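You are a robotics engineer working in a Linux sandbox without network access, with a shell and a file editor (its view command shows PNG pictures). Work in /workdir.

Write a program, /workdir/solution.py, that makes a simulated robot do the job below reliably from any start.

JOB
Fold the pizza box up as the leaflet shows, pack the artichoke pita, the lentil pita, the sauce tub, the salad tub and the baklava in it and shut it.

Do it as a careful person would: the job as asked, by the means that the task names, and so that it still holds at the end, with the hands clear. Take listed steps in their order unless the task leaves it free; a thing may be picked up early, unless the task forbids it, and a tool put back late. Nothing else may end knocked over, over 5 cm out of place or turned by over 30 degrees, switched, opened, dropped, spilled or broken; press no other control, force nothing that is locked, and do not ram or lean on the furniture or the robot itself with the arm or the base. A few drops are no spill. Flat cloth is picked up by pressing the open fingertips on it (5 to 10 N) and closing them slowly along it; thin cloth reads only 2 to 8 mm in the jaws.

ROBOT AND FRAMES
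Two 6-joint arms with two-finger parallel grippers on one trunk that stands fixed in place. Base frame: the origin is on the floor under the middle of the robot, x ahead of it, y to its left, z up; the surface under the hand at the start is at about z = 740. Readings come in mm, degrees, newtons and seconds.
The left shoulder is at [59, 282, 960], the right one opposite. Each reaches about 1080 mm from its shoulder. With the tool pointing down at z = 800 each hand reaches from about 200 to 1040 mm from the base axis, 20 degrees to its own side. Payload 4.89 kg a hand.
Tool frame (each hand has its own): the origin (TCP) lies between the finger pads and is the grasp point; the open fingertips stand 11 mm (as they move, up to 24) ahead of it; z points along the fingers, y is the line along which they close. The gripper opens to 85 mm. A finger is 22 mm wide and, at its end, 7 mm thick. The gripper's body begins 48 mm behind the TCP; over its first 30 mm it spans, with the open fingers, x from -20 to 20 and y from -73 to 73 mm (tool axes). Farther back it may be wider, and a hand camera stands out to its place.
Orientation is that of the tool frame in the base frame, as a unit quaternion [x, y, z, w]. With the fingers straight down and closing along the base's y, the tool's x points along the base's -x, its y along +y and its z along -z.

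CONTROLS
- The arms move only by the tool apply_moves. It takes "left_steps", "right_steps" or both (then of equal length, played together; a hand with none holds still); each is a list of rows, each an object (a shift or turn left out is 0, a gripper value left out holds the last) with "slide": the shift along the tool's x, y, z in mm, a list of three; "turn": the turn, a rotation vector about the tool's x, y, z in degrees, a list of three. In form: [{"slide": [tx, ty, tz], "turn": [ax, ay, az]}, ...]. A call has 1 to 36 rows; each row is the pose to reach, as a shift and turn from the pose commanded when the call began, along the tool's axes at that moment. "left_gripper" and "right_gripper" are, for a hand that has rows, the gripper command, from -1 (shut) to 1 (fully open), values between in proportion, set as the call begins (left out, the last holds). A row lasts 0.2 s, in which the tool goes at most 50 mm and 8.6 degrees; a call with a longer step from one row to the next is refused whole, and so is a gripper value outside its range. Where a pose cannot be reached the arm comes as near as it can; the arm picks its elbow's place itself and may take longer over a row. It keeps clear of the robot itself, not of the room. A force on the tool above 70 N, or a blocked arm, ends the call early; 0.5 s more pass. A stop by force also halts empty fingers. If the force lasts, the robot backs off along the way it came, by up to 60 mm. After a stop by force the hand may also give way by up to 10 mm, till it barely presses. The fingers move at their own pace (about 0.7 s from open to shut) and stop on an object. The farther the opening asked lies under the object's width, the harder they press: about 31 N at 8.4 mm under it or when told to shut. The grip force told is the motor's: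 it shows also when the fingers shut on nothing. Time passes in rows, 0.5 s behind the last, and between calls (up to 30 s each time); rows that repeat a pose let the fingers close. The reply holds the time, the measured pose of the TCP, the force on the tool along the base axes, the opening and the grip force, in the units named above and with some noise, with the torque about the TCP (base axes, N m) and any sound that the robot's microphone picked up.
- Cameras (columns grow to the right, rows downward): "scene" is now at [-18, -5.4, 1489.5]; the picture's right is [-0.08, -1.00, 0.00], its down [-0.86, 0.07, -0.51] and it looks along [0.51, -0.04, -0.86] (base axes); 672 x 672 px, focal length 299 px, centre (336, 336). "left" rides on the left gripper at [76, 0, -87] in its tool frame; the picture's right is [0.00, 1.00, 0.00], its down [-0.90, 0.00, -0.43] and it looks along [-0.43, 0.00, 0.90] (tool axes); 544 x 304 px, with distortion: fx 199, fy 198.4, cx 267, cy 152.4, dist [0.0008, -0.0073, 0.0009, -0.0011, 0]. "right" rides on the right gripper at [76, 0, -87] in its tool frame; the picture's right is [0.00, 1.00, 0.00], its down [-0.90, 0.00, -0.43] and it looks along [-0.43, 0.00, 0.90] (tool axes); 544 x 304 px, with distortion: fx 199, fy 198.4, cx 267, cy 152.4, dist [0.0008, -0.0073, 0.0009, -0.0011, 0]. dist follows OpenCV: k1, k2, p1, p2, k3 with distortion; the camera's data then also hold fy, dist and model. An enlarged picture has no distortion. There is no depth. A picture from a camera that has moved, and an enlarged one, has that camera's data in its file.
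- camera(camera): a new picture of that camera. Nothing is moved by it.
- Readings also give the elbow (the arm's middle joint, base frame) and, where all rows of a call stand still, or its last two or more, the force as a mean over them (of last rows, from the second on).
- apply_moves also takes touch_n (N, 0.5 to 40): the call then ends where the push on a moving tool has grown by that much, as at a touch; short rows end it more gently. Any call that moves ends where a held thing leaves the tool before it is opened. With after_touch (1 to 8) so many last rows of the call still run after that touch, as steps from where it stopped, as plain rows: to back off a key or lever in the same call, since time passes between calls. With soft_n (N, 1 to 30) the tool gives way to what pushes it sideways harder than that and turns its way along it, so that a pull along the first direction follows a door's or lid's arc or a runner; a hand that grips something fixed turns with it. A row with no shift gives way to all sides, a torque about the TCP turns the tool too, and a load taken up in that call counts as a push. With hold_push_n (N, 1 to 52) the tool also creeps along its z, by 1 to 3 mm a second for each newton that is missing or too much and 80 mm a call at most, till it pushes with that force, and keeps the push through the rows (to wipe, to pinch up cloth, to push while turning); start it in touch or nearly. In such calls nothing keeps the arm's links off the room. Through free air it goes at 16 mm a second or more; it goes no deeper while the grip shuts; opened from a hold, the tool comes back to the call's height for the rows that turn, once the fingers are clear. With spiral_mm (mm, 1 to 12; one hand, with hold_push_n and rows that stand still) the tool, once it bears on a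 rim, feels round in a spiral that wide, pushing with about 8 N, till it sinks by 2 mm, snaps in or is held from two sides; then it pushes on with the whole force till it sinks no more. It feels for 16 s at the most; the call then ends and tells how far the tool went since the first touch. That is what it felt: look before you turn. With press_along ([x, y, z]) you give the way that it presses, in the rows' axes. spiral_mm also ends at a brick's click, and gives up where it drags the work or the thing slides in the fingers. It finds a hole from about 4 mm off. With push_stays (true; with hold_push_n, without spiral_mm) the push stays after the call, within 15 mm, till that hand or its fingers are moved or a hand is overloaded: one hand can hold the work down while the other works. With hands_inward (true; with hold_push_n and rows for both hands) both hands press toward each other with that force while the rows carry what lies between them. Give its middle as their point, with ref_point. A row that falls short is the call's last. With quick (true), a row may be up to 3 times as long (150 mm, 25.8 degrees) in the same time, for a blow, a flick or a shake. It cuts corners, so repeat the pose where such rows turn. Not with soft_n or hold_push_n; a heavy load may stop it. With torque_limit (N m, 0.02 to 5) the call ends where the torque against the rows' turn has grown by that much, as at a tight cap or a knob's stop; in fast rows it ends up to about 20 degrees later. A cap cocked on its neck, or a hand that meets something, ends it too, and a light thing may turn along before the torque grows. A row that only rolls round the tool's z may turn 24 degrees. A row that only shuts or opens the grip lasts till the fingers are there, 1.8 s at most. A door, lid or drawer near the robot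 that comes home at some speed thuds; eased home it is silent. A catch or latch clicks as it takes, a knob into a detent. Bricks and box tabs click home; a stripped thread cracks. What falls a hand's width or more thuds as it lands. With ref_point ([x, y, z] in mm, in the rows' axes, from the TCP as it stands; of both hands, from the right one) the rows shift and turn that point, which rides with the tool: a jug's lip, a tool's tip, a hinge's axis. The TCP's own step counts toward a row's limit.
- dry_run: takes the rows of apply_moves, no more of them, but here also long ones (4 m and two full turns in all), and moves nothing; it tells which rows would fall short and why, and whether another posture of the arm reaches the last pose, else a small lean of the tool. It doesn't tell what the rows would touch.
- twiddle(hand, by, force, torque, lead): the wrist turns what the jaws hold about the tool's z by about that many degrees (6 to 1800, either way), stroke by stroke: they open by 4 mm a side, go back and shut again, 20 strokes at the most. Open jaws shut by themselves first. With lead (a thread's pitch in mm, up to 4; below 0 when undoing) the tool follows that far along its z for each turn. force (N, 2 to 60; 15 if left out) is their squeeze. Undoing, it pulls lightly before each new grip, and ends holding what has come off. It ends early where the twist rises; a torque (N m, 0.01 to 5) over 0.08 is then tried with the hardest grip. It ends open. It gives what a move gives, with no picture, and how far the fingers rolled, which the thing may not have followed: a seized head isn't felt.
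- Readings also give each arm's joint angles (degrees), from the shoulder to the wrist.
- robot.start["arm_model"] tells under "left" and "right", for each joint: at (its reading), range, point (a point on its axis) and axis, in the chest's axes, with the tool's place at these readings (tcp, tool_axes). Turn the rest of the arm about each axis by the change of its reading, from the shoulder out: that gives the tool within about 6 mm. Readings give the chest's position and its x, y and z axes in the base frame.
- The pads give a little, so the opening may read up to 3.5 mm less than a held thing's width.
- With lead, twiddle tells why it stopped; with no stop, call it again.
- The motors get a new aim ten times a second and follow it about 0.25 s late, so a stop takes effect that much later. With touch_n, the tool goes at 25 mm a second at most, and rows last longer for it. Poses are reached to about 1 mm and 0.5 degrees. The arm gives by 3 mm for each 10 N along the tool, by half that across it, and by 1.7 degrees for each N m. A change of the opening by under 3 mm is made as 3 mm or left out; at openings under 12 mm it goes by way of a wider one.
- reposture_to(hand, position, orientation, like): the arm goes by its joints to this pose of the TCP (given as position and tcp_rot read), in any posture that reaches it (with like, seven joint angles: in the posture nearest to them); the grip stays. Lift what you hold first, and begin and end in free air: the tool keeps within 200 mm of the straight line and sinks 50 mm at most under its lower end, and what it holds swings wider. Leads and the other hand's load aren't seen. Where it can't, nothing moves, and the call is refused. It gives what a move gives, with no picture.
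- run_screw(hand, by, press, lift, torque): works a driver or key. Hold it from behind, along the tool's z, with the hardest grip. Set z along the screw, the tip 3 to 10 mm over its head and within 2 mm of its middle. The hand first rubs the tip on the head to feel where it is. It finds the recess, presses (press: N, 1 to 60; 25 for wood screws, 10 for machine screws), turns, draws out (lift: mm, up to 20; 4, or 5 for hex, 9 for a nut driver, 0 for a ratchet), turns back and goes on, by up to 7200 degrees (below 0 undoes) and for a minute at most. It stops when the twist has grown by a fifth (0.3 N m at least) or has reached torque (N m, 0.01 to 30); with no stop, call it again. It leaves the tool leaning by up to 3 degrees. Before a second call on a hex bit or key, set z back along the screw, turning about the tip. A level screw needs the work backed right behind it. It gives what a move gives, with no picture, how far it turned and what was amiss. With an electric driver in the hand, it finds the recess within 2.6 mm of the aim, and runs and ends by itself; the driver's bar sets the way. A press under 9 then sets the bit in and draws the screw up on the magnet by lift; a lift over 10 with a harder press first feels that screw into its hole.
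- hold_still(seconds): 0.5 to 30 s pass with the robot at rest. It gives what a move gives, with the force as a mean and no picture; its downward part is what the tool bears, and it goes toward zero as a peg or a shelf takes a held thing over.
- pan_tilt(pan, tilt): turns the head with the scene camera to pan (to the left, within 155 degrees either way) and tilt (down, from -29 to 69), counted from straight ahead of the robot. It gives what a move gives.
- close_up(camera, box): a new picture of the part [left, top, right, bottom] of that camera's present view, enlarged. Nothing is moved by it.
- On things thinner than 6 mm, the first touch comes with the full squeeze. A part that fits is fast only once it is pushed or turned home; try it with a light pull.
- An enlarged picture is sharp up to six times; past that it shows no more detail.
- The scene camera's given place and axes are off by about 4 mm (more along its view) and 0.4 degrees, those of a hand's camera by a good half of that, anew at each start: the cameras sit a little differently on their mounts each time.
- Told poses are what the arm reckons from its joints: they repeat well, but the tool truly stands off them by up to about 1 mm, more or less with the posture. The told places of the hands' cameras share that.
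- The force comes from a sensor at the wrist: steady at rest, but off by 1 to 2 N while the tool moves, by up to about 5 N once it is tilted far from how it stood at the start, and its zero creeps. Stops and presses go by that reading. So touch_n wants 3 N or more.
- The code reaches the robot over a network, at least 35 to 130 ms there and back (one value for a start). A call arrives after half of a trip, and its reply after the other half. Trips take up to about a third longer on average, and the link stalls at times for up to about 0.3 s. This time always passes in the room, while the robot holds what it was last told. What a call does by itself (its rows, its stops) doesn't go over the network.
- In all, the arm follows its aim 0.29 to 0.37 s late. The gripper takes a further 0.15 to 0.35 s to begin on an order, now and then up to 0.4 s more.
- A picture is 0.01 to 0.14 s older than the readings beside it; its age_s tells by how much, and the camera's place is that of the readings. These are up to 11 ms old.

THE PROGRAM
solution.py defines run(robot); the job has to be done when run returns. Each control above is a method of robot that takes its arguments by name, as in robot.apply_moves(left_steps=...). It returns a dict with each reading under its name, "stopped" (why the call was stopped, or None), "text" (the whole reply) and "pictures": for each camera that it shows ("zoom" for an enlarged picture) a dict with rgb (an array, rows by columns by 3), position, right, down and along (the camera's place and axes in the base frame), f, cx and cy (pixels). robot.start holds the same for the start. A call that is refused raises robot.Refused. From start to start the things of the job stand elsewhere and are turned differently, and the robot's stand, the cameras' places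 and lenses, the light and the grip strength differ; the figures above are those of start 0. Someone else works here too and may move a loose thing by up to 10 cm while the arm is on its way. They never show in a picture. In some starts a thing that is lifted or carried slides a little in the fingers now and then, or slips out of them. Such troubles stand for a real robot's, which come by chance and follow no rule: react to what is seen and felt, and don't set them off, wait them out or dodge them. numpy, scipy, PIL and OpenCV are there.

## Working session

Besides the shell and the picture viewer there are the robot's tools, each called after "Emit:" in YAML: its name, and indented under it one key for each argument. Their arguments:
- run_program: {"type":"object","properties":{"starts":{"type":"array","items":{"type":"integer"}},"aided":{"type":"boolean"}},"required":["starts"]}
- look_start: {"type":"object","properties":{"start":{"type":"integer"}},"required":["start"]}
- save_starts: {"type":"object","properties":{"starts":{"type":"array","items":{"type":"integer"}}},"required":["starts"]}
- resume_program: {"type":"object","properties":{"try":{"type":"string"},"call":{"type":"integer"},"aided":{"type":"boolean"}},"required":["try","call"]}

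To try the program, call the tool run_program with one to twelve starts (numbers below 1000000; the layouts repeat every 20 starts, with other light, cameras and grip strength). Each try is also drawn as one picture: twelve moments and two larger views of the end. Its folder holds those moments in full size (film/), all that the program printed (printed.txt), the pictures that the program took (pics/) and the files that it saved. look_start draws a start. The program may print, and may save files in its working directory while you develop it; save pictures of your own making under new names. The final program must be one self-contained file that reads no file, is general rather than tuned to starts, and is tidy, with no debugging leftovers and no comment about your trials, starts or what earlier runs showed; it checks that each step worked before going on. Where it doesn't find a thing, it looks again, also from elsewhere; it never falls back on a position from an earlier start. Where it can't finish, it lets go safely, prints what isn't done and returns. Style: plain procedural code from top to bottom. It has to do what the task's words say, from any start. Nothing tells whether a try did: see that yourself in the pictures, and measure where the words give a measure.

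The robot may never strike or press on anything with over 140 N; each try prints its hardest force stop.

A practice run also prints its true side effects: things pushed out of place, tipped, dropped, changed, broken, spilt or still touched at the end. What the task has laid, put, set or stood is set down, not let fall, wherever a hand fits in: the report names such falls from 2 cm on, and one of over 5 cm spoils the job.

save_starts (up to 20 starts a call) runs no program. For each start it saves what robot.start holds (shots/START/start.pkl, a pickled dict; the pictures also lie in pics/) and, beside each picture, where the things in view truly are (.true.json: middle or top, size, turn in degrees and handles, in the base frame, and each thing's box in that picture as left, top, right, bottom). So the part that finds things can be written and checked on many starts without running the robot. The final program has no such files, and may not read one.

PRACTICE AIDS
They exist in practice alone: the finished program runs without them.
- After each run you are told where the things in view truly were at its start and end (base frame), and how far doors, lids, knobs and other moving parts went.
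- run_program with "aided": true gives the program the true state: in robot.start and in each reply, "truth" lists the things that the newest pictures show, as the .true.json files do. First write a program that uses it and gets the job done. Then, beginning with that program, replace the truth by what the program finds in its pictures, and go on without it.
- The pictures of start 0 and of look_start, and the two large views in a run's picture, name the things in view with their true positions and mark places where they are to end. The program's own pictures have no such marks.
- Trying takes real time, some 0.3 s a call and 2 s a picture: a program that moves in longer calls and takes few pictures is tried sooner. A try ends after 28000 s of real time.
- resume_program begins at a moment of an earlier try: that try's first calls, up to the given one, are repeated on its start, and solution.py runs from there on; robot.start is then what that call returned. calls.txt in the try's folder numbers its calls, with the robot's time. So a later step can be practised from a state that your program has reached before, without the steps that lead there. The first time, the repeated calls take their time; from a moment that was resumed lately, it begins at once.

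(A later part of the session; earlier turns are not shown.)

```bash
cd /workdir && cat src/pack.py src/main.py src/dbg.py src/e1.py src/head.py; cat b.sh lg.sh sm.py
```

```text
RIGHT_ARM = np.array([60, -420])


def near_turn(turn, to):
    return to + (turn - to + 90) % 180 - 90


def obstacles(name):
    """Points on the rims of the other foods, and on the box's walls."""
    walls = rim([(-103, -105), (-103, 105), (103, 105), (103, -105)], 8)[0]
    return np.vstack([food_rim(other) for other in FOODS if other != name]), S['box'][0] + walls @ S['box'][1].T


def grasp_line(name, centre):
    """The way of closing that leaves the fingers most room, and that room beside the food."""
    def room_at(points, line, thickness, breadth):
        along, across, _ = np.abs((points - centre) @ rot(UP, line)).T
        return np.maximum(along - FOODS[name]['width'] / 2 - thickness, 2 * (across - breadth)).min()

    def room(line):
        foods, walls = obstacles(name)
        return min(room_at(foods, line, 8, 11), room_at(walls, line, 27, 14))

    lines = S['foods'][name][1] + np.array(FOODS[name]['lines'])
    line = max(lines, key=lambda a: min(room(a), 20) - abs(near_turn(a - 90, 45) - 45) / 45)
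    return line, room(line)


def grasp_pose(name, centre, line):
    """The hand leans a little toward its arm where the food is nearly out of reach."""
    out, food = centre[:2] - RIGHT_ARM, FOODS[name]
    r = attitude(near_turn(line - 90, 45), -unit(out) * np.clip((np.linalg.norm(out) - 905) / 3.2, 0, 5))
    return centre + UP * (4.5 - food['height'] / 2) - r[:, 2] * finger_length(food['width']), r


def nudge(name):
    """A fingertip on the food slides it to where the hand can take it."""
    hand, (centre, _), (low, high) = 'right', S['foods'][name], S['table']
    reach = np.linalg.norm(centre[:2] - RIGHT_ARM)

    def worth(goal):
        edge = min(*(goal[:2] - low), *(high - goal[:2])) - 35
        clear = min(np.linalg.norm(np.vstack(obstacles(name))[:, :2] - p[:2], axis=1).min() for p in (goal, (goal + centre) / 2))
        return min(grasp_line(name, goal)[1], 15, edge, 900 - np.linalg.norm(goal[:2] - RIGHT_ARM)) + min(clear, 55) / 2

    goals = [centre + rot(UP, a)[:, 0] * far for far in (20, 40, 70) for a in range(0, 360, 30)]
    way = max((goal for goal in goals if in_box(goal) == in_box(centre)), key=worth) - centre
    r = attitude(45, unit(RIGHT_ARM - centre[:2]) * np.clip((reach - 880) / 3, 0, 40))
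    pose = centre + UP * (FOODS[name]['height'] / 2 + 9) - r[:, 2] * finger_length(0), r
    travel({hand: pose}, {hand: 0}, 110)
    play({hand: [pose] * 8 + [shifted(pose, way)] * 2}, step=6, hold_push_n=4, press_along=(r.T @ -UP).tolist())
    show('nudged', hand)
    let_up(hand)
    S['foods'][name] = centre + way, S['foods'][name][1]


def hover(name):
    """Goes over a food till a picture from there shows it where the hand is. False if it has to be sought anew."""
    hand = 'right'
    for _ in range(5):
        centre, yaw = S['foods'][name]
        line, room = grasp_line(name, centre)
        pose, far = grasp_pose(name, centre, line), np.linalg.norm(centre[:2] - RIGHT_ARM) > 920
        within = np.append(RIGHT_ARM + unit(centre[:2] - RIGHT_ARM) * 860, pose[0][2]) if far else pose[0]
        travel({hand: (within + UP * 75, pose[1])}, {hand: FOODS[name]['width'] + 2 * np.clip(room - 4, 4, 12)})
        view = snap(hand)
        if not see_food(view, name):
            return False
        for other in FOODS:
            if other != name:
                see_food(view, other, 0.45)
        if np.linalg.norm(S['foods'][name][0] - centre) < 4 and abs(near_turn(S['foods'][name][1] - yaw, 0)) < 10:
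            if room > 6 and not far:
                return True
            nudge(name)
    return False


def pick(name):
    hand, food, (centre, _) = 'right', FOODS[name], S['foods'][name]
    line = grasp_line(name, centre)[0]
    pose = grasp_pose(name, centre, line)
    play({hand: [shifted(pose, UP * 60), shifted(pose, UP * 32)]})
    play({hand: [pose]}, touch_n=5)
    match, top = spot_food(snap(hand), name, centre[:2] - 20, centre[:2] + 20, centre[2] - food['height'] / 2 + 0.1)
    log('between', '%.2f' % match, top - centre)
    moved = match < 0.18 or np.linalg.norm((top - centre)[:2]) > 14
    if moved or S['aim'][hand][0][2] > pose[0][2] + 10:
        log('blocked', S['aim'][hand][0][2] - pose[0][2])
        play({hand: [shifted(pose, UP * 75)]})
        if not moved:
            nudge(name)
        return
    play({hand: [pose] * 3}, {hand: food['width'] + 5})
    play({hand: [pose] * 3}, {hand: food['grip']})
    show('grip', hand)
    S['carried'] = name, split(hand, pose)[0] - line, pose
    play({hand: [shifted(pose, UP * 75)]})
    show('lifted', hand)


def set_down(pose):
    """Lowers what the right hand carries till it touches, and lets go."""
    hand, name = 'right', S['carried'][0]
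    travel({hand: shifted(pose, UP * 32)}, height=115)
    show('over', hand)
    for newtons in (3, 5):
        if S['aim'][hand][0][2] > pose[0][2] + 3:
            play({hand: [shifted(pose, -UP * 3)]}, touch_n=newtons)
            show('down', hand)
    S['carried'] = None
    play({hand: [S['aim'][hand]] * 3 + [raised(S['aim'][hand], 115)]}, {hand: FOODS[name]['width'] + 7})


def put(name):
    """Sets the food in its place. If the grip doesn't feel right, the hand goes back down and lets go."""
    food, (_, turn, origin) = FOODS[name], S['carried']
    x, y, line = food['place']
    yaw = line + turn if food['outline'] is PITA else near_turn(line + turn, 45)
    held = squeeze('right') > 0.7 and abs(opening('right') - food['width']) < 8
    if not held:
        print(f'The {name} is not in the hand.')
    set_down(box_pose((x, y, 7.5 + finger_length(food['width'])), yaw) if held else origin)


def packed(name):
    centre = S['foods'][name][0]
    return np.linalg.norm((centre - on_box(*FOODS[name]['place'][:2], 0))[:2]) < 13


def pack(name):
    """Takes a food to its place in the box, and again from where it lies if it moves away or slips."""
    S['doubts'] = []
    play({'left': [behind_lid()[0]]}, {'left': 0})
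    for _ in range(7):
        if hover(name):
            if packed(name):
                return True
            pick(name)
        if S['carried']:
            put(name)
        if not see_food(snap('right'), name) and not find_food(name):
            return False
        if packed(name):
            return True
    return False


def check_packing():
    look('back wall')
    for name in FOODS:
        seen = any(see_food(view, name) for view in S['views']) or find_food(name)
        if not seen or not (packed(name) or pack(name)):
            return False
    return True


def shut_lid():
    """The left hand lowers the lid and then backs the box. The right hand bends the flap in and presses the lid home."""
    hand, helper = 'right', 'left'

    def on_lid(along, gape, lean=30):
        a = np.radians(gape)
        return flank(helper, 106.5 - along * np.cos(a) + 2 * np.sin(a), 54.5 + along * np.sin(a) + 2 * np.cos(a), lean)

    def corner(y, gape, lean=12, width=70):
        """One fingertip on the lid, open by gape, and the other at y before the flap."""
        b = np.radians(lean)
        z = 56 + (106.5 - y - width * np.cos(b)) * np.tan(np.radians(gape)) - width * np.sin(b)
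        return outer(-y, z, lean, width)

    S['doubts'] = ['back wall', 'lid', 'lid flap']
    play({helper: behind_lid()}, {helper: 0})
    travel({hand: flank(hand, 100, 62, 30)}, {hand: 0}, 100)
    press_down(hand, 8)
    lowering = [(170, 80), (155, 68), (140, 56), (125, 44), (112, 34), (105, 26)]
    play({helper: lid_arc(235, range(4, 93, 11)) + [on_lid(*p) for p in lowering]})
    show('lowered', hand, helper)
    play({hand: [flank(hand, 135, 80, 30), flank(hand, 150, 160, 20), shifted(corner(-135, 26), UP * 50)]})
    play({hand: [shifted(corner(-135, 26), UP * 50)] * 3 + [corner(-128, 26), corner(-126, 21)]}, {hand: 70})
    show('caught', hand, helper)
    backing = [(135, 100, 15), (125, 38, 10), (108, 38, 10)]
    play({helper: [shifted(S['aim'][helper], UP * 15)] + [flank(helper, *p) for p in backing]})
    show('stop', hand, helper)
    for y, gape in [(-115, 18), (-103, 16), (-91, 15), (-93, 9)]:
        play({hand: [corner(y, gape)] * 2})
        show('bend', hand, helper)
    play({hand: [corner(-105, 7, 8), corner(-120, 5, 5), corner(-122, 2, 3), corner(-122, -0.5, 3), corner(-122, -0.5, 3)]})
    show('shut', hand, helper)
    play({hand: [shifted(S['aim'][hand], UP * 100)], helper: [flank(helper, 140, 50, 10), flank(helper, 160, 150, 10)]})
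    show('free', hand, helper)
    S['folds'].update({'back wall': 89, 'lid': 91, 'lid flap': 88})
    look(*S['doubts'], 'back wall', 'lid')
    return angle('back wall') > 80 and angle('back wall') + angle('lid') > 174 and angle('lid flap') > 75


STEPS = [('finding the blank', find_blank),
         ('finding the food', find_foods),
         ('laying the blank square', square_blank),
         ('folding up the far side', fold_side, 1),
         ('folding up the near side', fold_side, -1),
         ('folding in the far front ear', fold_ear, 1, -1),
         ('folding in the near front ear', fold_ear, -1, -1),
         ('raising the front wall', raise_front),
         ('rolling the inner wall into its slots', lock_front),
         ('moving the box up to the food', bring_to_food),
         ('folding in the far back ear', fold_ear, 1, 1),
         ('folding in the near back ear', fold_ear, -1, 1),
         ('raising the back wall', raise_back),
         ('folding the wings and the flap of the lid', fold_lid_edges),
         *[('packing the ' + name, pack, name) for name in FOODS],
         ('checking that all is packed', check_packing),
         ('shutting the lid', shut_lid)]


def withdraw():
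    """Sets a carried food back, lets go of the card and lifts both hands clear."""
    if S['carried']:
        set_down(S['carried'][2])
    S['aim'] = {hand: measured(hand) for hand in HANDS}
    pinching = {hand: opening(hand) + 20 for hand in HANDS if 1.5 < opening(hand) < 40 and squeeze(hand) > 12}
    play({hand: [S['aim'][hand]] * 3 + [raised(S['aim'][hand], 150)] for hand in HANDS}, pinching, step=20)
    S['holder'] = None


def attempt(what, step, *arguments):
    """Does a step till its check passes. After trouble the hands let go and the box is looked at anew."""
    troubled = False
    for _ in range(4):
        try:
            if troubled:
                withdraw()
                if 'box' in S:
                    look(*S.get('doubts', []))
            troubled = False
            if step(*arguments):
                return True
            print(f'The check after {what} failed.')
            log('CHECK FAILED')
        except (Trouble, S['robot'].Refused) as trouble:
            print(f'Trouble in {what}: {trouble}')
            log('TROUBLE', trouble)
            troubled = True
    return False


def run(robot):
    begin(robot)
    for k, step in enumerate(STEPS):
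        if not attempt(*step):
            print('Not done:', '; '.join(what for what, *_ in STEPS[k:]))
            try:
                withdraw()
            except (Trouble, robot.Refused) as trouble:
                print('The hands could not be lifted clear:', trouble)
            return
    print('The box is folded, packed and shut.')


import json, pickle, traceback, os
np.set_printoptions(precision=1, suppress=True, linewidth=200)
TN = {'right side': 'far side', 'left side': 'near side', 'right back ear': 'far back ear', 'left back ear': 'near back ear', 'right front ear': 'far front ear',
      'left front ear': 'near front ear', 'right lid wing': 'far wing', 'left lid wing': 'near wing'}
DBG = {'truth': {}, 'n': 0, 'mock': False}


def abbr(k):
    return {'far wing': 'fW', 'near wing': 'nW'}.get(k) or ''.join(w[0] for w in k.split())


def true_angles(t):
    return {TN.get(k[10:], k[10:]): v['now'] for k, v in t.items() if k.startswith('pizza box ') and 'now' in v}


def log(*a):
    if not DBG['mock']:
        with open('log.txt', 'a') as f:
            print(re.sub(r'\[ +', '[', re.sub(' +', ' ', ' '.join(map(str, a)))), file=f)


def show(tag, *hands):
    r = S['last']
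    c, B = S['box']
    t = DBG.get('now', {})
    b = t.get('pizza box')
    log(tag, *['%s%s F%s w%.0f/%.0f' % (h[0], B.T @ (measured(h)[0] - c), B.T @ force(h), r[h + '_grip_width'], r[h + '_gripper_force']) for h in hands],
        ' '.join('%s=%.0f' % (abbr(k), v) for k, v in sorted(true_angles(t).items()) if abs(v) > 1.5 and (k in S.get('doubts', []) or abs(v - angle(k)) > 5)),
        'err %d,%d,%.0f' % (*(c - b['centre'])[:2], box_yaw() - b['yaw']) if b else '')


def log_fit(views, guess, fit, creases):
    t = DBG['truth']
    b, true = t.get('pizza box'), true_angles(t)
    if not DBG['mock']:
        json.dump({'guess': {k: float(v) for k, v in guess.items() if isinstance(k, str)}, 'mounts': [[*k, v] for k, v in S['mounts'].items()], 'truth': t,
                   'before': {k: float(v) for k, v in DBG.get('before', {}).items()}, 'creases': list(creases), 'cams': [v['camera'] for v in views]}, open('fit_%d.json' % DBG['n'], 'w'))
    log('fit#%d q%.2f box %.0f,%.0f,%.1f' % (DBG['n'], fit, guess['x'], guess['y'], guess['yaw']),
        'err %.1f,%.1f,%.1f' % (guess['x'] - b['centre'][0], guess['y'] - b['centre'][1], guess['yaw'] - b['yaw']) if b else '',
        *['%s=%.0f' % (abbr(k), guess[k]) + ('(%.0f)' % true[k] if k in true else '') for k in PANELS if k in guess and (k in creases or abs(guess[k] - true.get(k, guess[k])) > 5)])


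def food_error(name):
    c, yaw = S['foods'][name]
    t = DBG['truth'].get(name)
    return '%s y%d' % (c.round(), yaw) + (' err %s %d' % (c - t['centre'], near_turn(yaw - t['yaw'], 0) if 'tub' not in name else 0) if t else '')


class Counted:
    def __init__(self, robot):
        self.r = robot

    def __getattr__(self, k):
        v = getattr(self.r, k)
        if not callable(v) or k == 'Refused':
            return v

        def f(**a):
            DBG['n'] += 1
            r = v(**a)
            t = r.get('truth') or []
            DBG['now'] = {x['name']: x for x in (t['things'] if isinstance(t, dict) else t)}
            DBG['truth'].update(DBG['now'])
            if k == 'camera' and 'box' in S:
                DBG['before'] = box_guess()
                if not DBG['mock']:
                    json.dump({'truth': DBG['now']}, open('truth_%d.json' % DBG['n'], 'w'))
            elif k == 'camera' and not DBG['mock']:
                json.dump({'truth': DBG['now']}, open('truth_%d.json' % DBG['n'], 'w'))
            extra = [l for l in r['text'].split('\n') if not re.match(r'(time_s|stops so far|left joints allow|right joints allow|left_|right_|chest |head pan|Picture|picture|$)', l)]
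            if extra and k not in ('camera', 'close_up') and 'as much as was asked' not in extra[0]:
                log('  #%d' % DBG['n'], ' | '.join(extra)[:300].replace('; the commanded pose is now the measured one', ''))
            return r
        return f


def staged(robot, resume=None, until=None):
    DBG.update(mock=type(robot).__name__ == 'Mock', n=0, truth={})
    begin(Counted(robot))
    first = 0
    if resume:
        st, first = pickle.load(open('/workdir/runs/%s/state_%d.pkl' % resume, 'rb'))
        DBG['n'] = resume[1]
        S.update(st)
    for k, (what, *step) in list(enumerate(STEPS))[first:until]:
        if DBG['mock']:
            robot.tag = what
        log('==', k, what, 'call', DBG['n'], 't%.0f' % S['last']['time_s'])
        try:
            ok = attempt(what, *step)
        except Exception:
            if DBG['mock']:
                raise
            log('EXC', traceback.format_exc()[-900:])
            return
        if not ok:
            log('GAVE UP')
            print('Not done:', what)
            withdraw()
            return
        if not DBG['mock']:
            st = {k: v for k, v in S.items() if k != 'robot'}
            st['last'] = {k: v for k, v in S['last'].items() if k != 'pictures'}
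            if k not in (0, 8):
                st['views'] = []
            pickle.dump((st, k + 1), open('state_%d.pkl' % DBG['n'], 'wb'))
    log('== end at call', DBG['n'], 't%.0f' % S['last']['time_s'])


def run(robot):
    staged(robot, None, None)
"""Folds a pizza box from its flat blank, packs five foods in it and shuts it.

One hand holds the card down while the other creases it. Folded card springs about half of the way back, so most
creases are folded right over. Between the steps a hinged model of the box is fitted to the hands' pictures.

Lengths are in mm and angles in degrees. A pose is (position, rotation matrix). The box's frame has its origin on the
table under the middle of the base panel, x toward the far side wall and y toward the lid. S holds all that is known.
"""
#!/bin/bash
cd /workdir; ./mk.sh src/base.py src/model.py src/see.py src/find.py src/look.py src/fold.py src/pack.py src/main.py src/dbg.py src/e1.py
#!/bin/bash
# lg.sh rundir from-step to-step [sed]
cd /workdir; sed -n "/^== ${2:-0} /,/^== ${3:-end} /p" runs/$1/log.txt | sed -E "${4:-}" | cut -c1-200
"""sm.py pattern: anomalies and margins of runs"""
import sys,glob,re,os,numpy as np
for d in sorted(sum((glob.glob('/workdir/runs/'+p) for p in sys.argv[1:]),[])):
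    L=open(d+'/log.txt').read().split('\n'); print('##',os.path.basename(d),L[-2][:40]); step=''
    q=[];e=[];bt=[];gr=[];sq=[];dn=[];see=[];again=0;pr=[];box=[]
    for l in L:
        if l.startswith('=='): step=l.split()[1]
        if re.search('CHECK|TROUBLE|EXC|GAVE|blocked|nudged|reach|hardest|leant',l) or (l.startswith(' #') and not re.search('click|left the tool',l)): print('  ',step,l[:170])
        if l.startswith(' #') and 'left the tool' in l and int(step)>13: print('  ',step,l[:100])
        m=re.match(r'fit#\d+ q([\d.]+).*?(?:err ([-\d.]+),([-\d.]+),([-\d.]+))?( |$)',l)
        if m:
            q.append(float(m.group(1))); m=re.search(r'err ([-\d.]+),([-\d.]+),',l)
            if m: e.append(max(abs(float(m.group(1))),abs(float(m.group(2)))))
            if step in('13','20'): box.append(' '.join(re.findall(r'(?:bw|l|lf|fW|nW)=\S+',l)))
        if l.startswith('between'): bt.append(l.split()[1]+'/%.0f'%np.hypot(*map(float,l.split('[')[1].split()[:2])))
        if l.startswith('grip'): gr.append(re.search(r'w(\S+)',l).group(1))
        if l.startswith('squeezed') or l.startswith('pinched'): sq.append(re.search(r' w(\S+)/',l).group(1))
        if l.startswith('down') and int(step)>13: dn.append(l.split(']')[0].split()[-1])
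        if l.startswith('again'): again+=1
        if l.startswith('pried'): pr.append(1)
        if l.startswith('see') and not l.endswith('NO'):
            m=re.search(r'err \[\s*([-\d.]+)\s+([-\d.]+).*\] (-?\d+)',l)
            if m and (np.hypot(float(m.group(1)),float(m.group(2)))>6 or abs(int(m.group(3)))>10): print('  ',step,l[:120])
    print('   q>=%.2f err<=%.1f rolls %d pries %d sq'%(min(q),max(e or [0]),again,len(pr)),*sq,'| between',*bt,'| grip',*gr,'| down',*dn); print('  ',' | '.join(box[-2:]))
```

```bash
cd /workdir && ./b.sh && tail -5 solution.py && ls runs | tail -8 && cat runs/046_start313/printed.txt
```

```text
    log('== end at call', DBG['n'], 't%.0f' % S['last']['time_s'])


def run(robot):
    staged(robot, None, None)
044_start112
044_start114
046_start301
046_start305
046_start308
046_start310
046_start311
046_start313
The check after laying the blank square failed.
The check after laying the blank square failed.
The check after laying the blank square failed.
The check after laying the blank square failed.
Not done: laying the blank square; folding up the far side; folding up the near side; folding in the far front ear; folding in the near front ear; raising the front wall; rolling the inner wall into its slots; moving the box up to the food; folding in the far back ear; folding in the near back ear; raising the back wall; folding the wings and the flap of the lid; packing the artichoke pita; packing the lentil pita; packing the sauce tub; packing the salad tub; packing the baklava; checking that all is packed; shutting the lid
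```

Emit:
run_program:
  starts: [313,308,311,301]
  aided: true

```text
start 313: the program ran to its end; ended at 270 s after 120 calls; force stops 0; side effects: none; picture: runs/047_start313/film.png
truly, at the start (base frame, mm): pizza box middle [457.0, 77.0, 741.0], turned -6.0 degrees; artichoke pita middle [458.0, -223.0, 753.0], turned 18.0 degrees; pizza box inside top [457.0, 79.0, 743.0], turned -6.0 degrees; lentil pita middle [670.0, -278.0, 753.0], turned -161.0 degrees; sauce tub middle [651.0, -170.0, 754.0], turned -88.0 degrees; salad tub middle [440.0, -313.0, 754.0], turned 88.0 degrees; baklava middle [326.0, -261.0, 752.0], turned -149.0 degrees; tall divider middle [430.0, -505.0, 790.0], turned 0.0 degrees; medium divider middle [430.0, -465.0, 782.0], turned 0.0 degrees; slotted comb middle [566.0, -565.0, 764.0], turned -90.0 degrees; short divider middle [430.0, -545.0, 774.0], turned 0.0 degrees; slotted comb middle [614.0, -565.0, 764.0], turned -90.0 degrees; comb holder middle [590.0, -565.0, 749.0], turned -90.0 degrees; short divider middle [430.0, -585.0, 774.0], turned 0.0 degrees; divider holder middle [430.0, -565.0, 753.0], turned -90.0 degrees; tall divider middle [430.0, -625.0, 790.0], turned 0.0 degrees
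truly, at the end (base frame, mm): pizza box middle [471.0, 68.0, 741.0], turned -2.0 degrees; artichoke pita middle [458.0, -223.0, 753.0], turned 18.0 degrees; pizza box inside top [471.0, 70.0, 743.0], turned -2.0 degrees; lentil pita middle [670.0, -278.0, 753.0], turned -161.0 degrees; sauce tub middle [651.0, -170.0, 754.0], turned -88.0 degrees; salad tub middle [440.0, -313.0, 754.0], turned 88.0 degrees; baklava middle [326.0, -261.0, 752.0], turned -149.0 degrees; pizza box front wall middle [465.0, -65.0, 742.0], turned to 0.1 degrees (shut 90.0, open 0.0); pizza box wall top middle [464.0, -95.0, 742.0], turned to -0.0 degrees (shut 90.0, open 0.0); pizza box lid middle [481.0, 329.0, 741.0], turned to 0.0 degrees (shut 90.0, open 0.0); pizza box back wall middle [476.0, 201.0, 741.0], turned to -0.0 degrees (shut 90.0, open 0.0); pizza box left front ear middle [337.0, -59.0, 742.0], turned to 0.0 degrees (shut 90.0, open 0.0); pizza box inner wall middle [463.0, -124.0, 742.0], turned to -0.0 degrees (shut 90.0, open 0.0); pizza box right lid wing middle [599.0, 328.0, 742.0], turned to 0.1 degrees (shut 90.0, open 0.0); pizza box right back ear middle [604.0, 195.0, 742.0], turned to 0.0 degrees (shut 90.0, open 0.0); pizza box left lid wing middle [363.0, 337.0, 742.0], turned to 0.1 degrees (shut 90.0, open 0.0)
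truly, parts that move: pizza box wall top turns from 90 (shut) to 0 (open) degrees: -0 at the start, -0 to -0 on the way, -0 at the end; pizza box front wall turns from 90 (shut) to 0 (open) degrees: -0 at the start, -0 to 0.1 on the way, 0.1 at the end; pizza box inner wall turns from 90 (shut) to 0 (open) degrees: 0 at the start, 0 to 0 on the way, -0 at the end; pizza box lid turns from 90 (shut) to 0 (open) degrees: 0 at the start, 0 to 0 on the way, 0 at the end; pizza box right lid wing turns from 90 (shut) to 0 (open) degrees: 0 at the start, 0 to 0.1 on the way, 0.1 at the end; pizza box lid flap turns from 90 (shut) to 0 (open) degrees: 0 at the start, 0 to 0.1 on the way, 0.1 at the end; pizza box right front ear turns from 90 (shut) to 0 (open) degrees: -0 at the start, -0 to -0 on the way, 0 at the end; pizza box left front ear turns from 90 (shut) to 0 (open) degrees: -0 at the start, -0 to -0 on the way, 0 at the end
The check after laying the blank square failed.
The check after laying the blank square failed.
The check after laying the blank square failed.
The check after laying the blank square failed.
Not done: laying the blank square

start 308: the program ran to its end; ended at 570 s after 277 calls; force stops 0; side effects: none; picture: runs/047_start308/film.png
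truly, at the start (base frame, mm): pizza box middle [394.0, 210.0, 741.0], turned 3.0 degrees; artichoke pita middle [409.0, -108.0, 753.0], turned 100.0 degrees; pizza box inside top [394.0, 212.0, 743.0], turned 3.0 degrees; lentil pita middle [303.0, -68.0, 753.0], turned -8.0 degrees; sauce tub middle [334.0, -228.0, 754.0], turned 8.0 degrees; salad tub middle [646.0, -122.0, 754.0], turned 141.0 degrees; baklava middle [550.0, -115.0, 752.0], turned 29.0 degrees; box leaflet middle [739.0, 223.0, 873.0], turned -87.0 degrees; slotted comb middle [564.0, -465.0, 764.0], turned -90.0 degrees; slotted comb middle [516.0, -465.0, 764.0], turned -90.0 degrees; medium divider middle [380.0, -365.0, 782.0], turned 0.0 degrees; comb holder middle [540.0, -465.0, 749.0], turned -90.0 degrees; tall divider middle [380.0, -405.0, 790.0], turned 0.0 degrees; short divider middle [380.0, -445.0, 774.0], turned 0.0 degrees; short divider middle [380.0, -485.0, 774.0], turned 0.0 degrees; divider holder middle [380.0, -465.0, 753.0], turned -90.0 degrees
truly, at the end (base frame, mm): pizza box middle [458.0, 104.0, 741.0], turned -2.0 degrees; pizza box wall top middle [455.0, 1.0, 795.0], turned to 81.1 degrees (shut 90.0, open 0.0); pizza box lid flap middle [455.0, 9.0, 772.0], turned to 87.4 degrees (shut 90.0, open 0.0); pizza box inner wall middle [455.0, 4.0, 769.0], turned to 98.1 degrees (shut 90.0, open 0.0); pizza box front wall middle [454.0, -3.0, 768.0], turned to 89.5 degrees (shut 90.0, open 0.0); pizza box back wall middle [461.0, 212.0, 768.0], turned to 87.8 degrees (shut 90.0, open 0.0); pizza box lid middle [458.0, 111.0, 794.0], turned to 92.4 degrees (shut 90.0, open 0.0); pizza box left lid wing middle [362.0, 110.0, 773.0], turned to 93.7 degrees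 (shut 90.0, open 0.0); pizza box left side middle [356.0, 107.0, 768.0], turned to 89.3 degrees (shut 90.0, open 0.0); pizza box right lid wing middle [554.0, 105.0, 773.0], turned to 93.4 degrees (shut 90.0, open 0.0); pizza box right side middle [559.0, 101.0, 768.0], turned to 90.5 degrees (shut 90.0, open 0.0); box leaflet middle [739.0, 223.0, 873.0], turned -87.0 degrees; medium divider middle [380.0, -365.0, 782.0], turned 0.0 degrees; tall divider middle [380.0, -405.0, 790.0], turned 0.0 degrees
truly, parts that move: pizza box wall top turns from 90 (shut) to 0 (open) degrees: -0 at the start, -0 to 128.5 on the way, 81.1 at the end; pizza box front wall turns from 90 (shut) to 0 (open) degrees: -0 at the start, -0 to 91 on the way, 89.5 at the end; pizza box inner wall turns from 90 (shut) to 0 (open) degrees: 0 at the start, -0.5 to 109.2 on the way, 98.1 at the end; pizza box lid turns from 90 (shut) to 0 (open) degrees: 0 at the start, -0.4 to 92.4 on the way, 92.4 at the end; pizza box right lid wing turns from 90 (shut) to 0 (open) degrees: 0 at the start, 0 to 172 on the way, 93.4 at the end; pizza box lid flap turns from 90 (shut) to 0 (open) degrees: 0 at the start, 0 to 115.7 on the way, 87.4 at the end; pizza box left front ear turns from 90 (shut) to 0 (open) degrees: -0 at the start, -75.7 to 172 on the way, 89.6 at the end; pizza box right front ear turns from 90 (shut) to 0 (open) degrees: -0 at the start, -76.5 to 172 on the way, 89.6 at the end

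start 311: the program ran to its end; ended at 616 s after 291 calls; force stops 0; side effects: none; picture: runs/047_start311/film.png
truly, at the start (base frame, mm): pizza box middle [471.0, 209.0, 741.0], turned -15.0 degrees; artichoke pita middle [342.0, -61.0, 753.0], turned 140.0 degrees; pizza box inside top [472.0, 211.0, 743.0], turned -15.0 degrees; lentil pita middle [669.0, -159.0, 753.0], turned 82.0 degrees; sauce tub middle [537.0, -211.0, 754.0], turned -108.0 degrees; salad tub middle [455.0, -199.0, 754.0], turned 79.0 degrees; baklava middle [514.0, -77.0, 752.0], turned 48.0 degrees; box leaflet middle [787.0, 193.0, 873.0], turned -90.0 degrees; pizza box right back ear middle [629.0, 304.0, 741.0], turned to 0.0 degrees (shut 90.0, open 0.0); pizza box right side middle [595.0, 176.0, 741.0], turned to 0.0 degrees (shut 90.0, open 0.0); pizza box right lid wing middle [655.0, 434.0, 741.0], turned to 0.0 degrees (shut 90.0, open 0.0); pizza box back wall middle [506.0, 338.0, 741.0], turned to -0.0 degrees (shut 90.0, open 0.0); slotted comb middle [614.0, -465.0, 764.0], turned -90.0 degrees; pizza box lid middle [540.0, 461.0, 741.0], turned to 0.0 degrees (shut 90.0, open 0.0); slotted comb middle [566.0, -465.0, 764.0], turned -90.0 degrees; comb holder middle [590.0, -465.0, 749.0], turned -90.0 degrees
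truly, at the end (base frame, mm): pizza box middle [486.0, 103.0, 741.0], turned 0.0 degrees; pizza box wall top middle [486.0, 0.0, 795.0], turned to 81.1 degrees (shut 90.0, open 0.0); pizza box lid flap middle [486.0, 8.0, 772.0], turned to 87.3 degrees (shut 90.0, open 0.0); pizza box inner wall middle [486.0, 4.0, 769.0], turned to 98.0 degrees (shut 90.0, open 0.0); pizza box front wall middle [486.0, -3.0, 768.0], turned to 89.5 degrees (shut 90.0, open 0.0); pizza box back wall middle [487.0, 211.0, 768.0], turned to 87.7 degrees (shut 90.0, open 0.0); pizza box lid middle [487.0, 111.0, 794.0], turned to 92.5 degrees (shut 90.0, open 0.0); pizza box left lid wing middle [390.0, 107.0, 773.0], turned to 92.5 degrees (shut 90.0, open 0.0); pizza box left side middle [385.0, 104.0, 768.0], turned to 89.4 degrees (shut 90.0, open 0.0); pizza box right side middle [588.0, 103.0, 768.0], turned to 89.5 degrees (shut 90.0, open 0.0); box leaflet middle [787.0, 193.0, 873.0], turned -90.0 degrees; medium divider middle [430.0, -365.0, 782.0], turned 0.0 degrees; tall divider middle [430.0, -405.0, 790.0], turned 0.0 degrees
truly, parts that move: pizza box right back ear turns from 90 (shut) to 0 (open) degrees: 0 at the start, -74 to 172 on the way, 90.3 at the end; pizza box right side turns from 90 (shut) to 0 (open) degrees: 0 at the start, 0 to 159.9 on the way, 89.5 at the end; pizza box right lid wing turns from 90 (shut) to 0 (open) degrees: 0 at the start, 0 to 172 on the way, 91.2 at the end; pizza box back wall turns from 90 (shut) to 0 (open) degrees: -0 at the start, -0.5 to 90.5 on the way, 87.7 at the end; pizza box lid turns from 90 (shut) to 0 (open) degrees: 0 at the start, -0.4 to 92.5 on the way, 92.5 at the end; pizza box front wall turns from 90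 (shut) to 0 (open) degrees: -0 at the start, -0 to 90.5 on the way, 89.5 at the end; pizza box wall top turns from 90 (shut) to 0 (open) degrees: -0 at the start, -0 to 120.5 on the way, 81.1 at the end; pizza box inner wall turns from 90 (shut) to 0 (open) degrees: 0 at the start, -0.5 to 108.9 on the way, 98 at the end
Trouble in rolling the inner wall into its slots: the inner wall jams

start 301: the program ran to its end; ended at 589 s after 284 calls; force stops 0; side effects: none; picture: runs/047_start301/film.png
truly, at the start (base frame, mm): pizza box middle [417.0, 197.0, 741.0], turned 0.0 degrees; artichoke pita middle [369.0, -51.0, 753.0], turned 12.0 degrees; pizza box inside top [417.0, 199.0, 743.0], turned 0.0 degrees; lentil pita middle [520.0, -71.0, 753.0], turned 17.0 degrees; sauce tub middle [285.0, -171.0, 754.0], turned 54.0 degrees; salad tub middle [524.0, -193.0, 754.0], turned 119.0 degrees; baklava middle [439.0, -168.0, 752.0], turned 91.0 degrees; box leaflet middle [739.0, 124.0, 873.0], turned -92.0 degrees; pizza box right side middle [545.0, 198.0, 741.0], turned to 0.0 degrees (shut 90.0, open 0.0); pizza box right front ear middle [546.0, 66.0, 741.0], turned to -0.0 degrees (shut 90.0, open 0.0); medium divider middle [380.0, -365.0, 782.0], turned 0.0 degrees; slotted comb middle [564.0, -465.0, 764.0], turned -90.0 degrees; pizza box front wall middle [418.0, 64.0, 741.0], turned to -0.0 degrees (shut 90.0, open 0.0); pizza box right back ear middle [544.0, 331.0, 741.0], turned to 0.0 degrees (shut 90.0, open 0.0); slotted comb middle [516.0, -465.0, 764.0], turned -90.0 degrees; tall divider middle [380.0, -405.0, 790.0], turned 0.0 degrees
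truly, at the end (base frame, mm): pizza box middle [460.0, 121.0, 741.0], turned -3.0 degrees; pizza box wall top middle [455.0, 18.0, 795.0], turned to 81.7 degrees (shut 90.0, open 0.0); pizza box lid flap middle [455.0, 26.0, 771.0], turned to 87.1 degrees (shut 90.0, open 0.0); pizza box inner wall middle [455.0, 22.0, 769.0], turned to 97.5 degrees (shut 90.0, open 0.0); pizza box front wall middle [455.0, 15.0, 768.0], turned to 89.5 degrees (shut 90.0, open 0.0); pizza box back wall middle [464.0, 229.0, 768.0], turned to 87.7 degrees (shut 90.0, open 0.0); pizza box lid middle [460.0, 129.0, 794.0], turned to 92.7 degrees (shut 90.0, open 0.0); pizza box left lid wing middle [364.0, 129.0, 773.0], turned to 94.0 degrees (shut 90.0, open 0.0); pizza box left side middle [358.0, 126.0, 768.0], turned to 89.5 degrees (shut 90.0, open 0.0); pizza box right lid wing middle [557.0, 121.0, 773.0], turned to 90.6 degrees (shut 90.0, open 0.0); pizza box right side middle [561.0, 117.0, 768.0], turned to 89.4 degrees (shut 90.0, open 0.0); box leaflet middle [739.0, 124.0, 873.0], turned -92.0 degrees; medium divider middle [380.0, -365.0, 782.0], turned 0.0 degrees; tall divider middle [380.0, -405.0, 790.0], turned 0.0 degrees
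truly, parts that move: pizza box right side turns from 90 (shut) to 0 (open) degrees: 0 at the start, 0 to 160.1 on the way, 89.4 at the end; pizza box right front ear turns from 90 (shut) to 0 (open) degrees: -0 at the start, -74.9 to 172 on the way, 89.6 at the end; pizza box front wall turns from 90 (shut) to 0 (open) degrees: -0 at the start, -0 to 91 on the way, 89.5 at the end; pizza box right back ear turns from 90 (shut) to 0 (open) degrees: 0 at the start, -74.9 to 172 on the way, 90 at the end; pizza box wall top turns from 90 (shut) to 0 (open) degrees: -0 at the start, -0 to 130.9 on the way, 81.7 at the end; pizza box inner wall turns from 90 (shut) to 0 (open) degrees: 0 at the start, -0.1 to 108.9 on the way, 97.5 at the end; pizza box lid turns from 90 (shut) to 0 (open) degrees: 0 at the start, -0.3 to 92.7 on the way, 92.7 at the end; pizza box right lid wing turns from 90 (shut) to 0 (open) degrees: 0 at the start, 0 to 172 on the way, 90.6 at the end
```

```bash
cd /workdir && python3 sm.py '047*' | cut -c1-220; head -40 runs/047_start313/log.txt | cut -c1-200
```

```text
## 047_start301 == end at call 284 t589
   15 see artichoke pita right 0.47 [499. 186. 756.] y9 err [5.5 -3.4 0. ] -2
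   20  #279 stopped in row 2 (right hand): the held thing left the tool
   q>=0.96 err<=1.8 rolls 3 pries 6 sq 8 8 3 8 8 | between 0.40/1 0.43/1 0.26/1 0.43/1 0.33/2 | grip 53/4 52/5 52/18 52/17 38/7 | down 26.7 27.9 29.1 28.8 29.6
   bw=27(26) lf=59(58) nW=94(94) | bw=87(88) l=91(93) lf=88(87)
## 047_start308 == end at call 277 t569
   1 see salad tub scene 0.71 [641. -118. 754.] y0 err [-5.1 4. 0. ] 0
   20  #272 stopped in row 2 (right hand): the held thing left the tool
   q>=0.96 err<=1.7 rolls 2 pries 6 sq 8 8 3 8 8 | between 0.49/2 0.50/1 0.31/1 0.43/1 0.40/1 | grip 53/3 53/3 52/18 52/18 37/4 | down 28.3 27.4 27.4 26.8 29.7
   bw=26(26) lf=60(58) nW=93(94) | bw=88(88) l=91(92) lf=88(87)
## 047_start311 == end at call 291 t615
   8 TROUBLE the inner wall jams
   14 see baklava right 0.55 [510. -82. 752.] y21 err [-3.7 -5. 0. ] -27
   q>=0.96 err<=3.1 rolls 2 pries 6 sq 8 8 3 8 8 | between 0.50/1 0.40/1 0.36/1 0.42/1 0.33/8 | grip 53/3 53/3 52/17 52/17 38/5 | down 27. 27.4 28.7 28.2 29.1
   bw=26(26) lf=60(59) nW=93(92) | bw=88(88) l=90(92) lf=88(87)
## 047_start313 GAVE UP
   2 CHECK FAILED
   2 CHECK FAILED
   2 CHECK FAILED
   2 CHECK FAILED
   2 GAVE UP
   q>=0.95 err<=1.1 rolls 0 pries 0 sq | between | grip | down
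   
== 0 finding the blank call 0 t0
fit#7 q0.95 box 457,78,-5.4 err -0.2,0.9,0.6
mounts [2.1 -0.8 1.5 -1. -2.9 -1.6] [1.8 1.7 3.5 2.2 -2.2 -3.2] [-3. 0.5 9.4 -1.5 1.5 -3.3]
== 1 finding the food call 7 t8
see artichoke pita scene 0.66 [459. -222. 753.] y18 err [1.3 1.5 0. ] 0
see lentil pita scene 0.53 [672. -277. 753.] y198 err [2.3 1. 0. ] -1
see sauce tub scene 0.71 [651. -169. 754.] y0 err [0.3 1. 0. ] 0
see salad tub scene 0.71 [441. -312. 754.] y0 err [1.3 1.5 0. ] 0
see baklava scene 0.76 [329. -260. 752.] y30 err [2.8 0.5 0. ] -1
== 2 laying the blank square call 7 t8
place [483. 65.9 740. ] 300.76 693.0 (array([300.8, -389. ]), array([889., 544.]))
slid l[57.1 321.2 28.2] F[4.7 4.2 19.2] w0/23 r[-11.1 -52.7 28.9] F[-8.6 3.9 17. ] w0/23 err 19,-6,5
fit#14 q0.98 box 464,72,-3.1 err 0.1,0.6,-0.1
slid l[55.8 321. 28.1] F[-5.2 1.4 22.5] w0/23 r[-13.9 -50.4 29. ] F[-8.2 3.5 15.9] w0/23 err 19,-5,3
fit#21 q0.97 box 466,71,-3.0 err 0.6,0.5,-0.0
slid l[57.2 321.2 28. ] F[-2.8 0.7 22. ] w0/23 r[-12.6 -50.3 29.1] F[-8.4 3.3 16.7] w0/23 err 18,-4,3
fit#28 q0.98 box 466,70,-2.9 err 0.9,0.3,0.1
slid l[57. 321.6 28. ] F[-3. 0.8 19.1] w0/23 r[-12.8 -49.7 28.9] F[-7.7 3.3 16.7] w0/23 err 18,-4,3
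fit#35 q0.98 box 466,70,-2.8 err 0.3,1.0,0.2
CHECK FAILED
place [483. 65.9 740. ] 300.76 693.0 (array([300.8, -389. ]), array([889., 544.]))
slid l[56.8 320.9 27.8] F[-3.4 -1.6 23.6] w0/23 r[-13.3 -50.8 28.9] F[-9.1 1.7 16.8] w0/23 err 17,-3,3
fit#42 q0.99 box 467,70,-2.8 err 0.6,0.5,0.2
slid l[57.4 320.9 28.1] F[-0.8 -3. 21.9] w0/22 r[-14.4 -50.8 28.9] F[-9. 3.8 18.7] w0/23 err 17,-3,3
fit#49 q0.98 box 467,70,-2.7 err 1.1,0.7,0.3
slid l[57.4 320.9 28.1] F[-1.4 -2.7 22.6] w0/22 r[-12.9 -50.6 28.9] F[-8.5 2.2 16.3] w0/23 err 16,-3,3
fit#56 q0.99 box 467,70,-2.7 err 0.2,0.5,0.3
slid l[56.7 320.6 28.2] F[-3. -1.5 19.8] w0/23 r[-13.1 -50.4 28.7] F[-8.9 1.4 17.2] w0/23 err 16,-3,3
fit#63 q0.99 box 468,69,-2.7 err 0.5,0.4,0.3
CHECK FAILED
place [483. 65.9 740. ] 300.76 693.0 (array([300.8, -389. ]), array([889., 544.]))
slid l[56.4 320.9 27.9] F[-4. -1.7 22.4] w0/23 r[-13.7 -49.9 29. ] F[-8. 4.2 15.8] w0/23 err 16,-3,3
fit#70 q0.99 box 468,69,-2.7 err 0.6,0.3,0.3
slid l[57.8 320.1 28.3] F[-1.4 -3. 21.9] w0/23 r[-13.4 -50. 29. ] F[-8.1 2.3 15.9] w0/23 err 15,-3,3
fit#77 q0.99 box 468,69,-2.6 err -0.0,0.4,0.4
slid l[57. 321.2 28.1] F[-3.2 -1.7 22.7] w0/23 r[-14. -50.4 29.1] F[-8.3 3. 15.9] w0/23 err 13,-3,3
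fit#84 q0.99 box 470,69,-2.3 err 0.2,0.2,0.7
slid l[58.2 320.7 28.1] F[-0.9 -2.3 19. ] w0/22 r[-14.2 -50. 28.9] F[-7.9 3.3 16.5] w0/23 err 13,-3,3
fit#91 q0.98 box 470,69,-2.2 err 0.3,0.2,0.8
CHECK FAILED
```

```bash
cd /workdir && for d in runs/04[347]_start*; do echo "## $d"; awk '/^== 2 /,/^== 3 /' $d/log.txt | grep -E 'place|slid|fit' | sed -E 's/\(array.*//; s/w0\/[0-9]+//g; s/q[01]\.[0-9]+ //; s/ err [-0-9.,]+$//' | cut -c1-130 | head -7; head -2 $d/log.txt | tail -1 | cut -c1-50; done
```

```text
## runs/043_start27
place [375. 277.1 740. ] 201.88 585.0 
slid l[42.5 339.9 28.5] F[10.2 -1.2 20.7]  r[-18.6 -33.7 28.5] F[2.9 -2.5 13.6] 
fit#14 box 374,280,2.0
fit#7 q0.99 box 399,198,-7.3 err 0.3,0.1,-0.3
## runs/043_start29
place [717. 169.2 740. ] 551.0500000000001 927.0 
slid l[90.5 304.2 27.8] F[-6.1 4. 18. ]  r[-18.4 -57.9 28.9] F[0.9 2.8 12.7] 
fit#15 box 722,175,4.1
slid l[61.4 319.2 28. ] F[-4.6 3.2 15.9]  r[-17.5 -51. 28.9] F[1.8 0.2 11. ] 
fit#22 box 720,170,0.4
fit#7 q0.98 box 708,217,23.9 err -0.3,-0.8,-0.1
## runs/043_start46
place [423. 189.4 740. ] 254.41 633.0 
slid l[85.2 319. 28. ] F[-7.4 4.7 20.6]  r[-22.6 -43.7 28.6] F[3.2 -3.3 13.7] 
fit#14 box 433,193,0.9
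slid l[58.5 321.8 28.1] F[6.1 5.3 15.4]  r[-16.5 -50.6 28.7] F[4.9 -0.4 13.4] 
fit#21 box 427,190,0.4
fit#7 q0.99 box 433,172,24.2 err 0.5,-0.3,0.2
## runs/043_start57
place [432. 317.4 740. ] 251.32 642.0 
slid l[61.3 322.8 28.1] F[-6.5 4.8 19.9]  r[-25.6 -46.5 29.1] F[6.3 0. 11.1] 
fit#14 box 444,320,-0.5
slid l[55.8 321. 28.3] F[5.3 1.1 16.1]  r[-19.1 -50.7 28.9] F[5.2 1. 10.2] 
fit#21 box 432,318,0.2
fit#7 q0.97 box 472,303,9.7 err -0.5,-0.1,0.7
## runs/044_start100
place [411. 207. 740.] 251.32 621.0 
slid l[57.5 322.8 28. ] F[6.2 -3.2 20.5]  r[-11.4 -48.5 28.4] F[-8.3 -0. 13.9] 
fit#14 box 406,210,-0.5
fit#7 q0.94 box 387,203,-4.9 err -0.4,0.4,0.1
## runs/044_start102
place [414. 233. 740.] 251.32 624.0 
slid l[57.2 328.9 27.9] F[-3.1 2.6 16.8]  r[-26.5 -41.3 28.9] F[4.5 -3. 11.8] 
fit#14 box 426,234,0.3
slid l[57.2 321.3 27.7] F[8.1 0.5 19.2]  r[-16.2 -50. 28.8] F[3. 1.1 11. ] 
fit#21 box 415,234,0.3
fit#7 q0.98 box 464,195,7.5 err -0.1,-0.4,-0.5
## runs/044_start103
place [516. 341.5 740. ] 353.29 726.0 
slid l[27.8 330.7 28.3] F[10.1 0.7 17.2]  r[-18.2 -45.4 28.9] F[-2.5 -2.9 11.5] 
fit#14 box 513,348,-0.8
fit#7 q0.98 box 536,319,-17.8 err 0.9,-1.2,-0.8
## runs/044_start104
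place [375. 198.1 740. ] 198.79 585.0 
slid l[57.5 320.9 28.2] F[-9.4 4.1 23.6]  r[-23.1 -49. 28.7] F[6.3 -3.2 12.6] 
fit#14 box 391,197,1.8
slid l[58.1 320.8 28.2] F[5.4 -0.2 21.3]  r[-19.2 -49.4 28.9] F[5.5 -3.6 13.8] 
fit#21 box 380,198,0.6
fit#7 q0.97 box 405,194,6.4 err 0.6,0.4,-0.6
## runs/044_start112
place [366. 149.1 740. ] 201.88 576.0 
slid l[47.6 323.4 28.1] F[9.6 1.8 21.5]  r[-19.8 -50.1 28.6] F[3.7 -3.1 12. ] 
fit#14 box 368,150,-0.7
fit#7 q0.99 box 391,146,-4.3 err 0.1,0.0,-0.3
## runs/044_start114
place [468. 162.7 740. ] 300.76 678.0 
slid l[44.5 329.7 28.3] F[9.3 -0.2 17. ]  r[-11.6 -44.4 29.1] F[-7.5 -2.6 15.1] 
fit#14 box 466,168,0.4
fit#7 q0.95 box 453,136,-12.8 err 0.2,0.1,0.2
## runs/047_start301
place [423. 236.5 740. ] 251.32 633.0 
slid l[57. 328.6 28. ] F[-6.2 -1.5 22. ]  r[-17.3 -41.6 29.1] F[-5.4 -4. 15.1] 
fit#14 box 424,240,0.1
fit#7 q0.99 box 417,198,0.2 err 0.3,0.5,0.2
## runs/047_start308
place [420. 219.7 740. ] 254.41 630.0 
slid l[65.3 323. 28.1] F[-8.7 0.9 23.1]  r[-12.6 -47.8 28.7] F[-3.6 -0.4 13.1] 
fit#14 box 423,222,-0.4
fit#7 q0.97 box 394,211,2.7 err -0.0,0.8,-0.3
## runs/047_start311
place [474. 220.5 740. ] 300.76 684.0 
slid l[37. 327.2 28. ] F[8.6 0.7 17.1]  r[-13.2 -48.6 28.8] F[-6.2 -2.5 17. ] 
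fit#14 box 473,224,-0.8
fit#7 q0.99 box 471,209,-15.3 err 0.1,-0.2,-0.3
## runs/047_start313
place [483. 65.9 740. ] 300.76 693.0 
slid l[57.1 321.2 28.2] F[4.7 4.2 19.2]  r[-11.1 -52.7 28.9] F[-8.6 3.9 17. ] 
fit#14 box 464,72,-3.1
slid l[55.8 321. 28.1] F[-5.2 1.4 22.5]  r[-13.9 -50.4 29. ] F[-8.2 3.5 15.9] 
fit#21 box 466,71,-3.0
slid l[57.2 321.2 28. ] F[-2.8 0.7 22. ]  r[-12.6 -50.3 29.1] F[-8.4 3.3 16.7] 
fit#28 box 466,70,-2.9
fit#7 q0.95 box 457,78,-5.4 err -0.2,0.9,0.6
```

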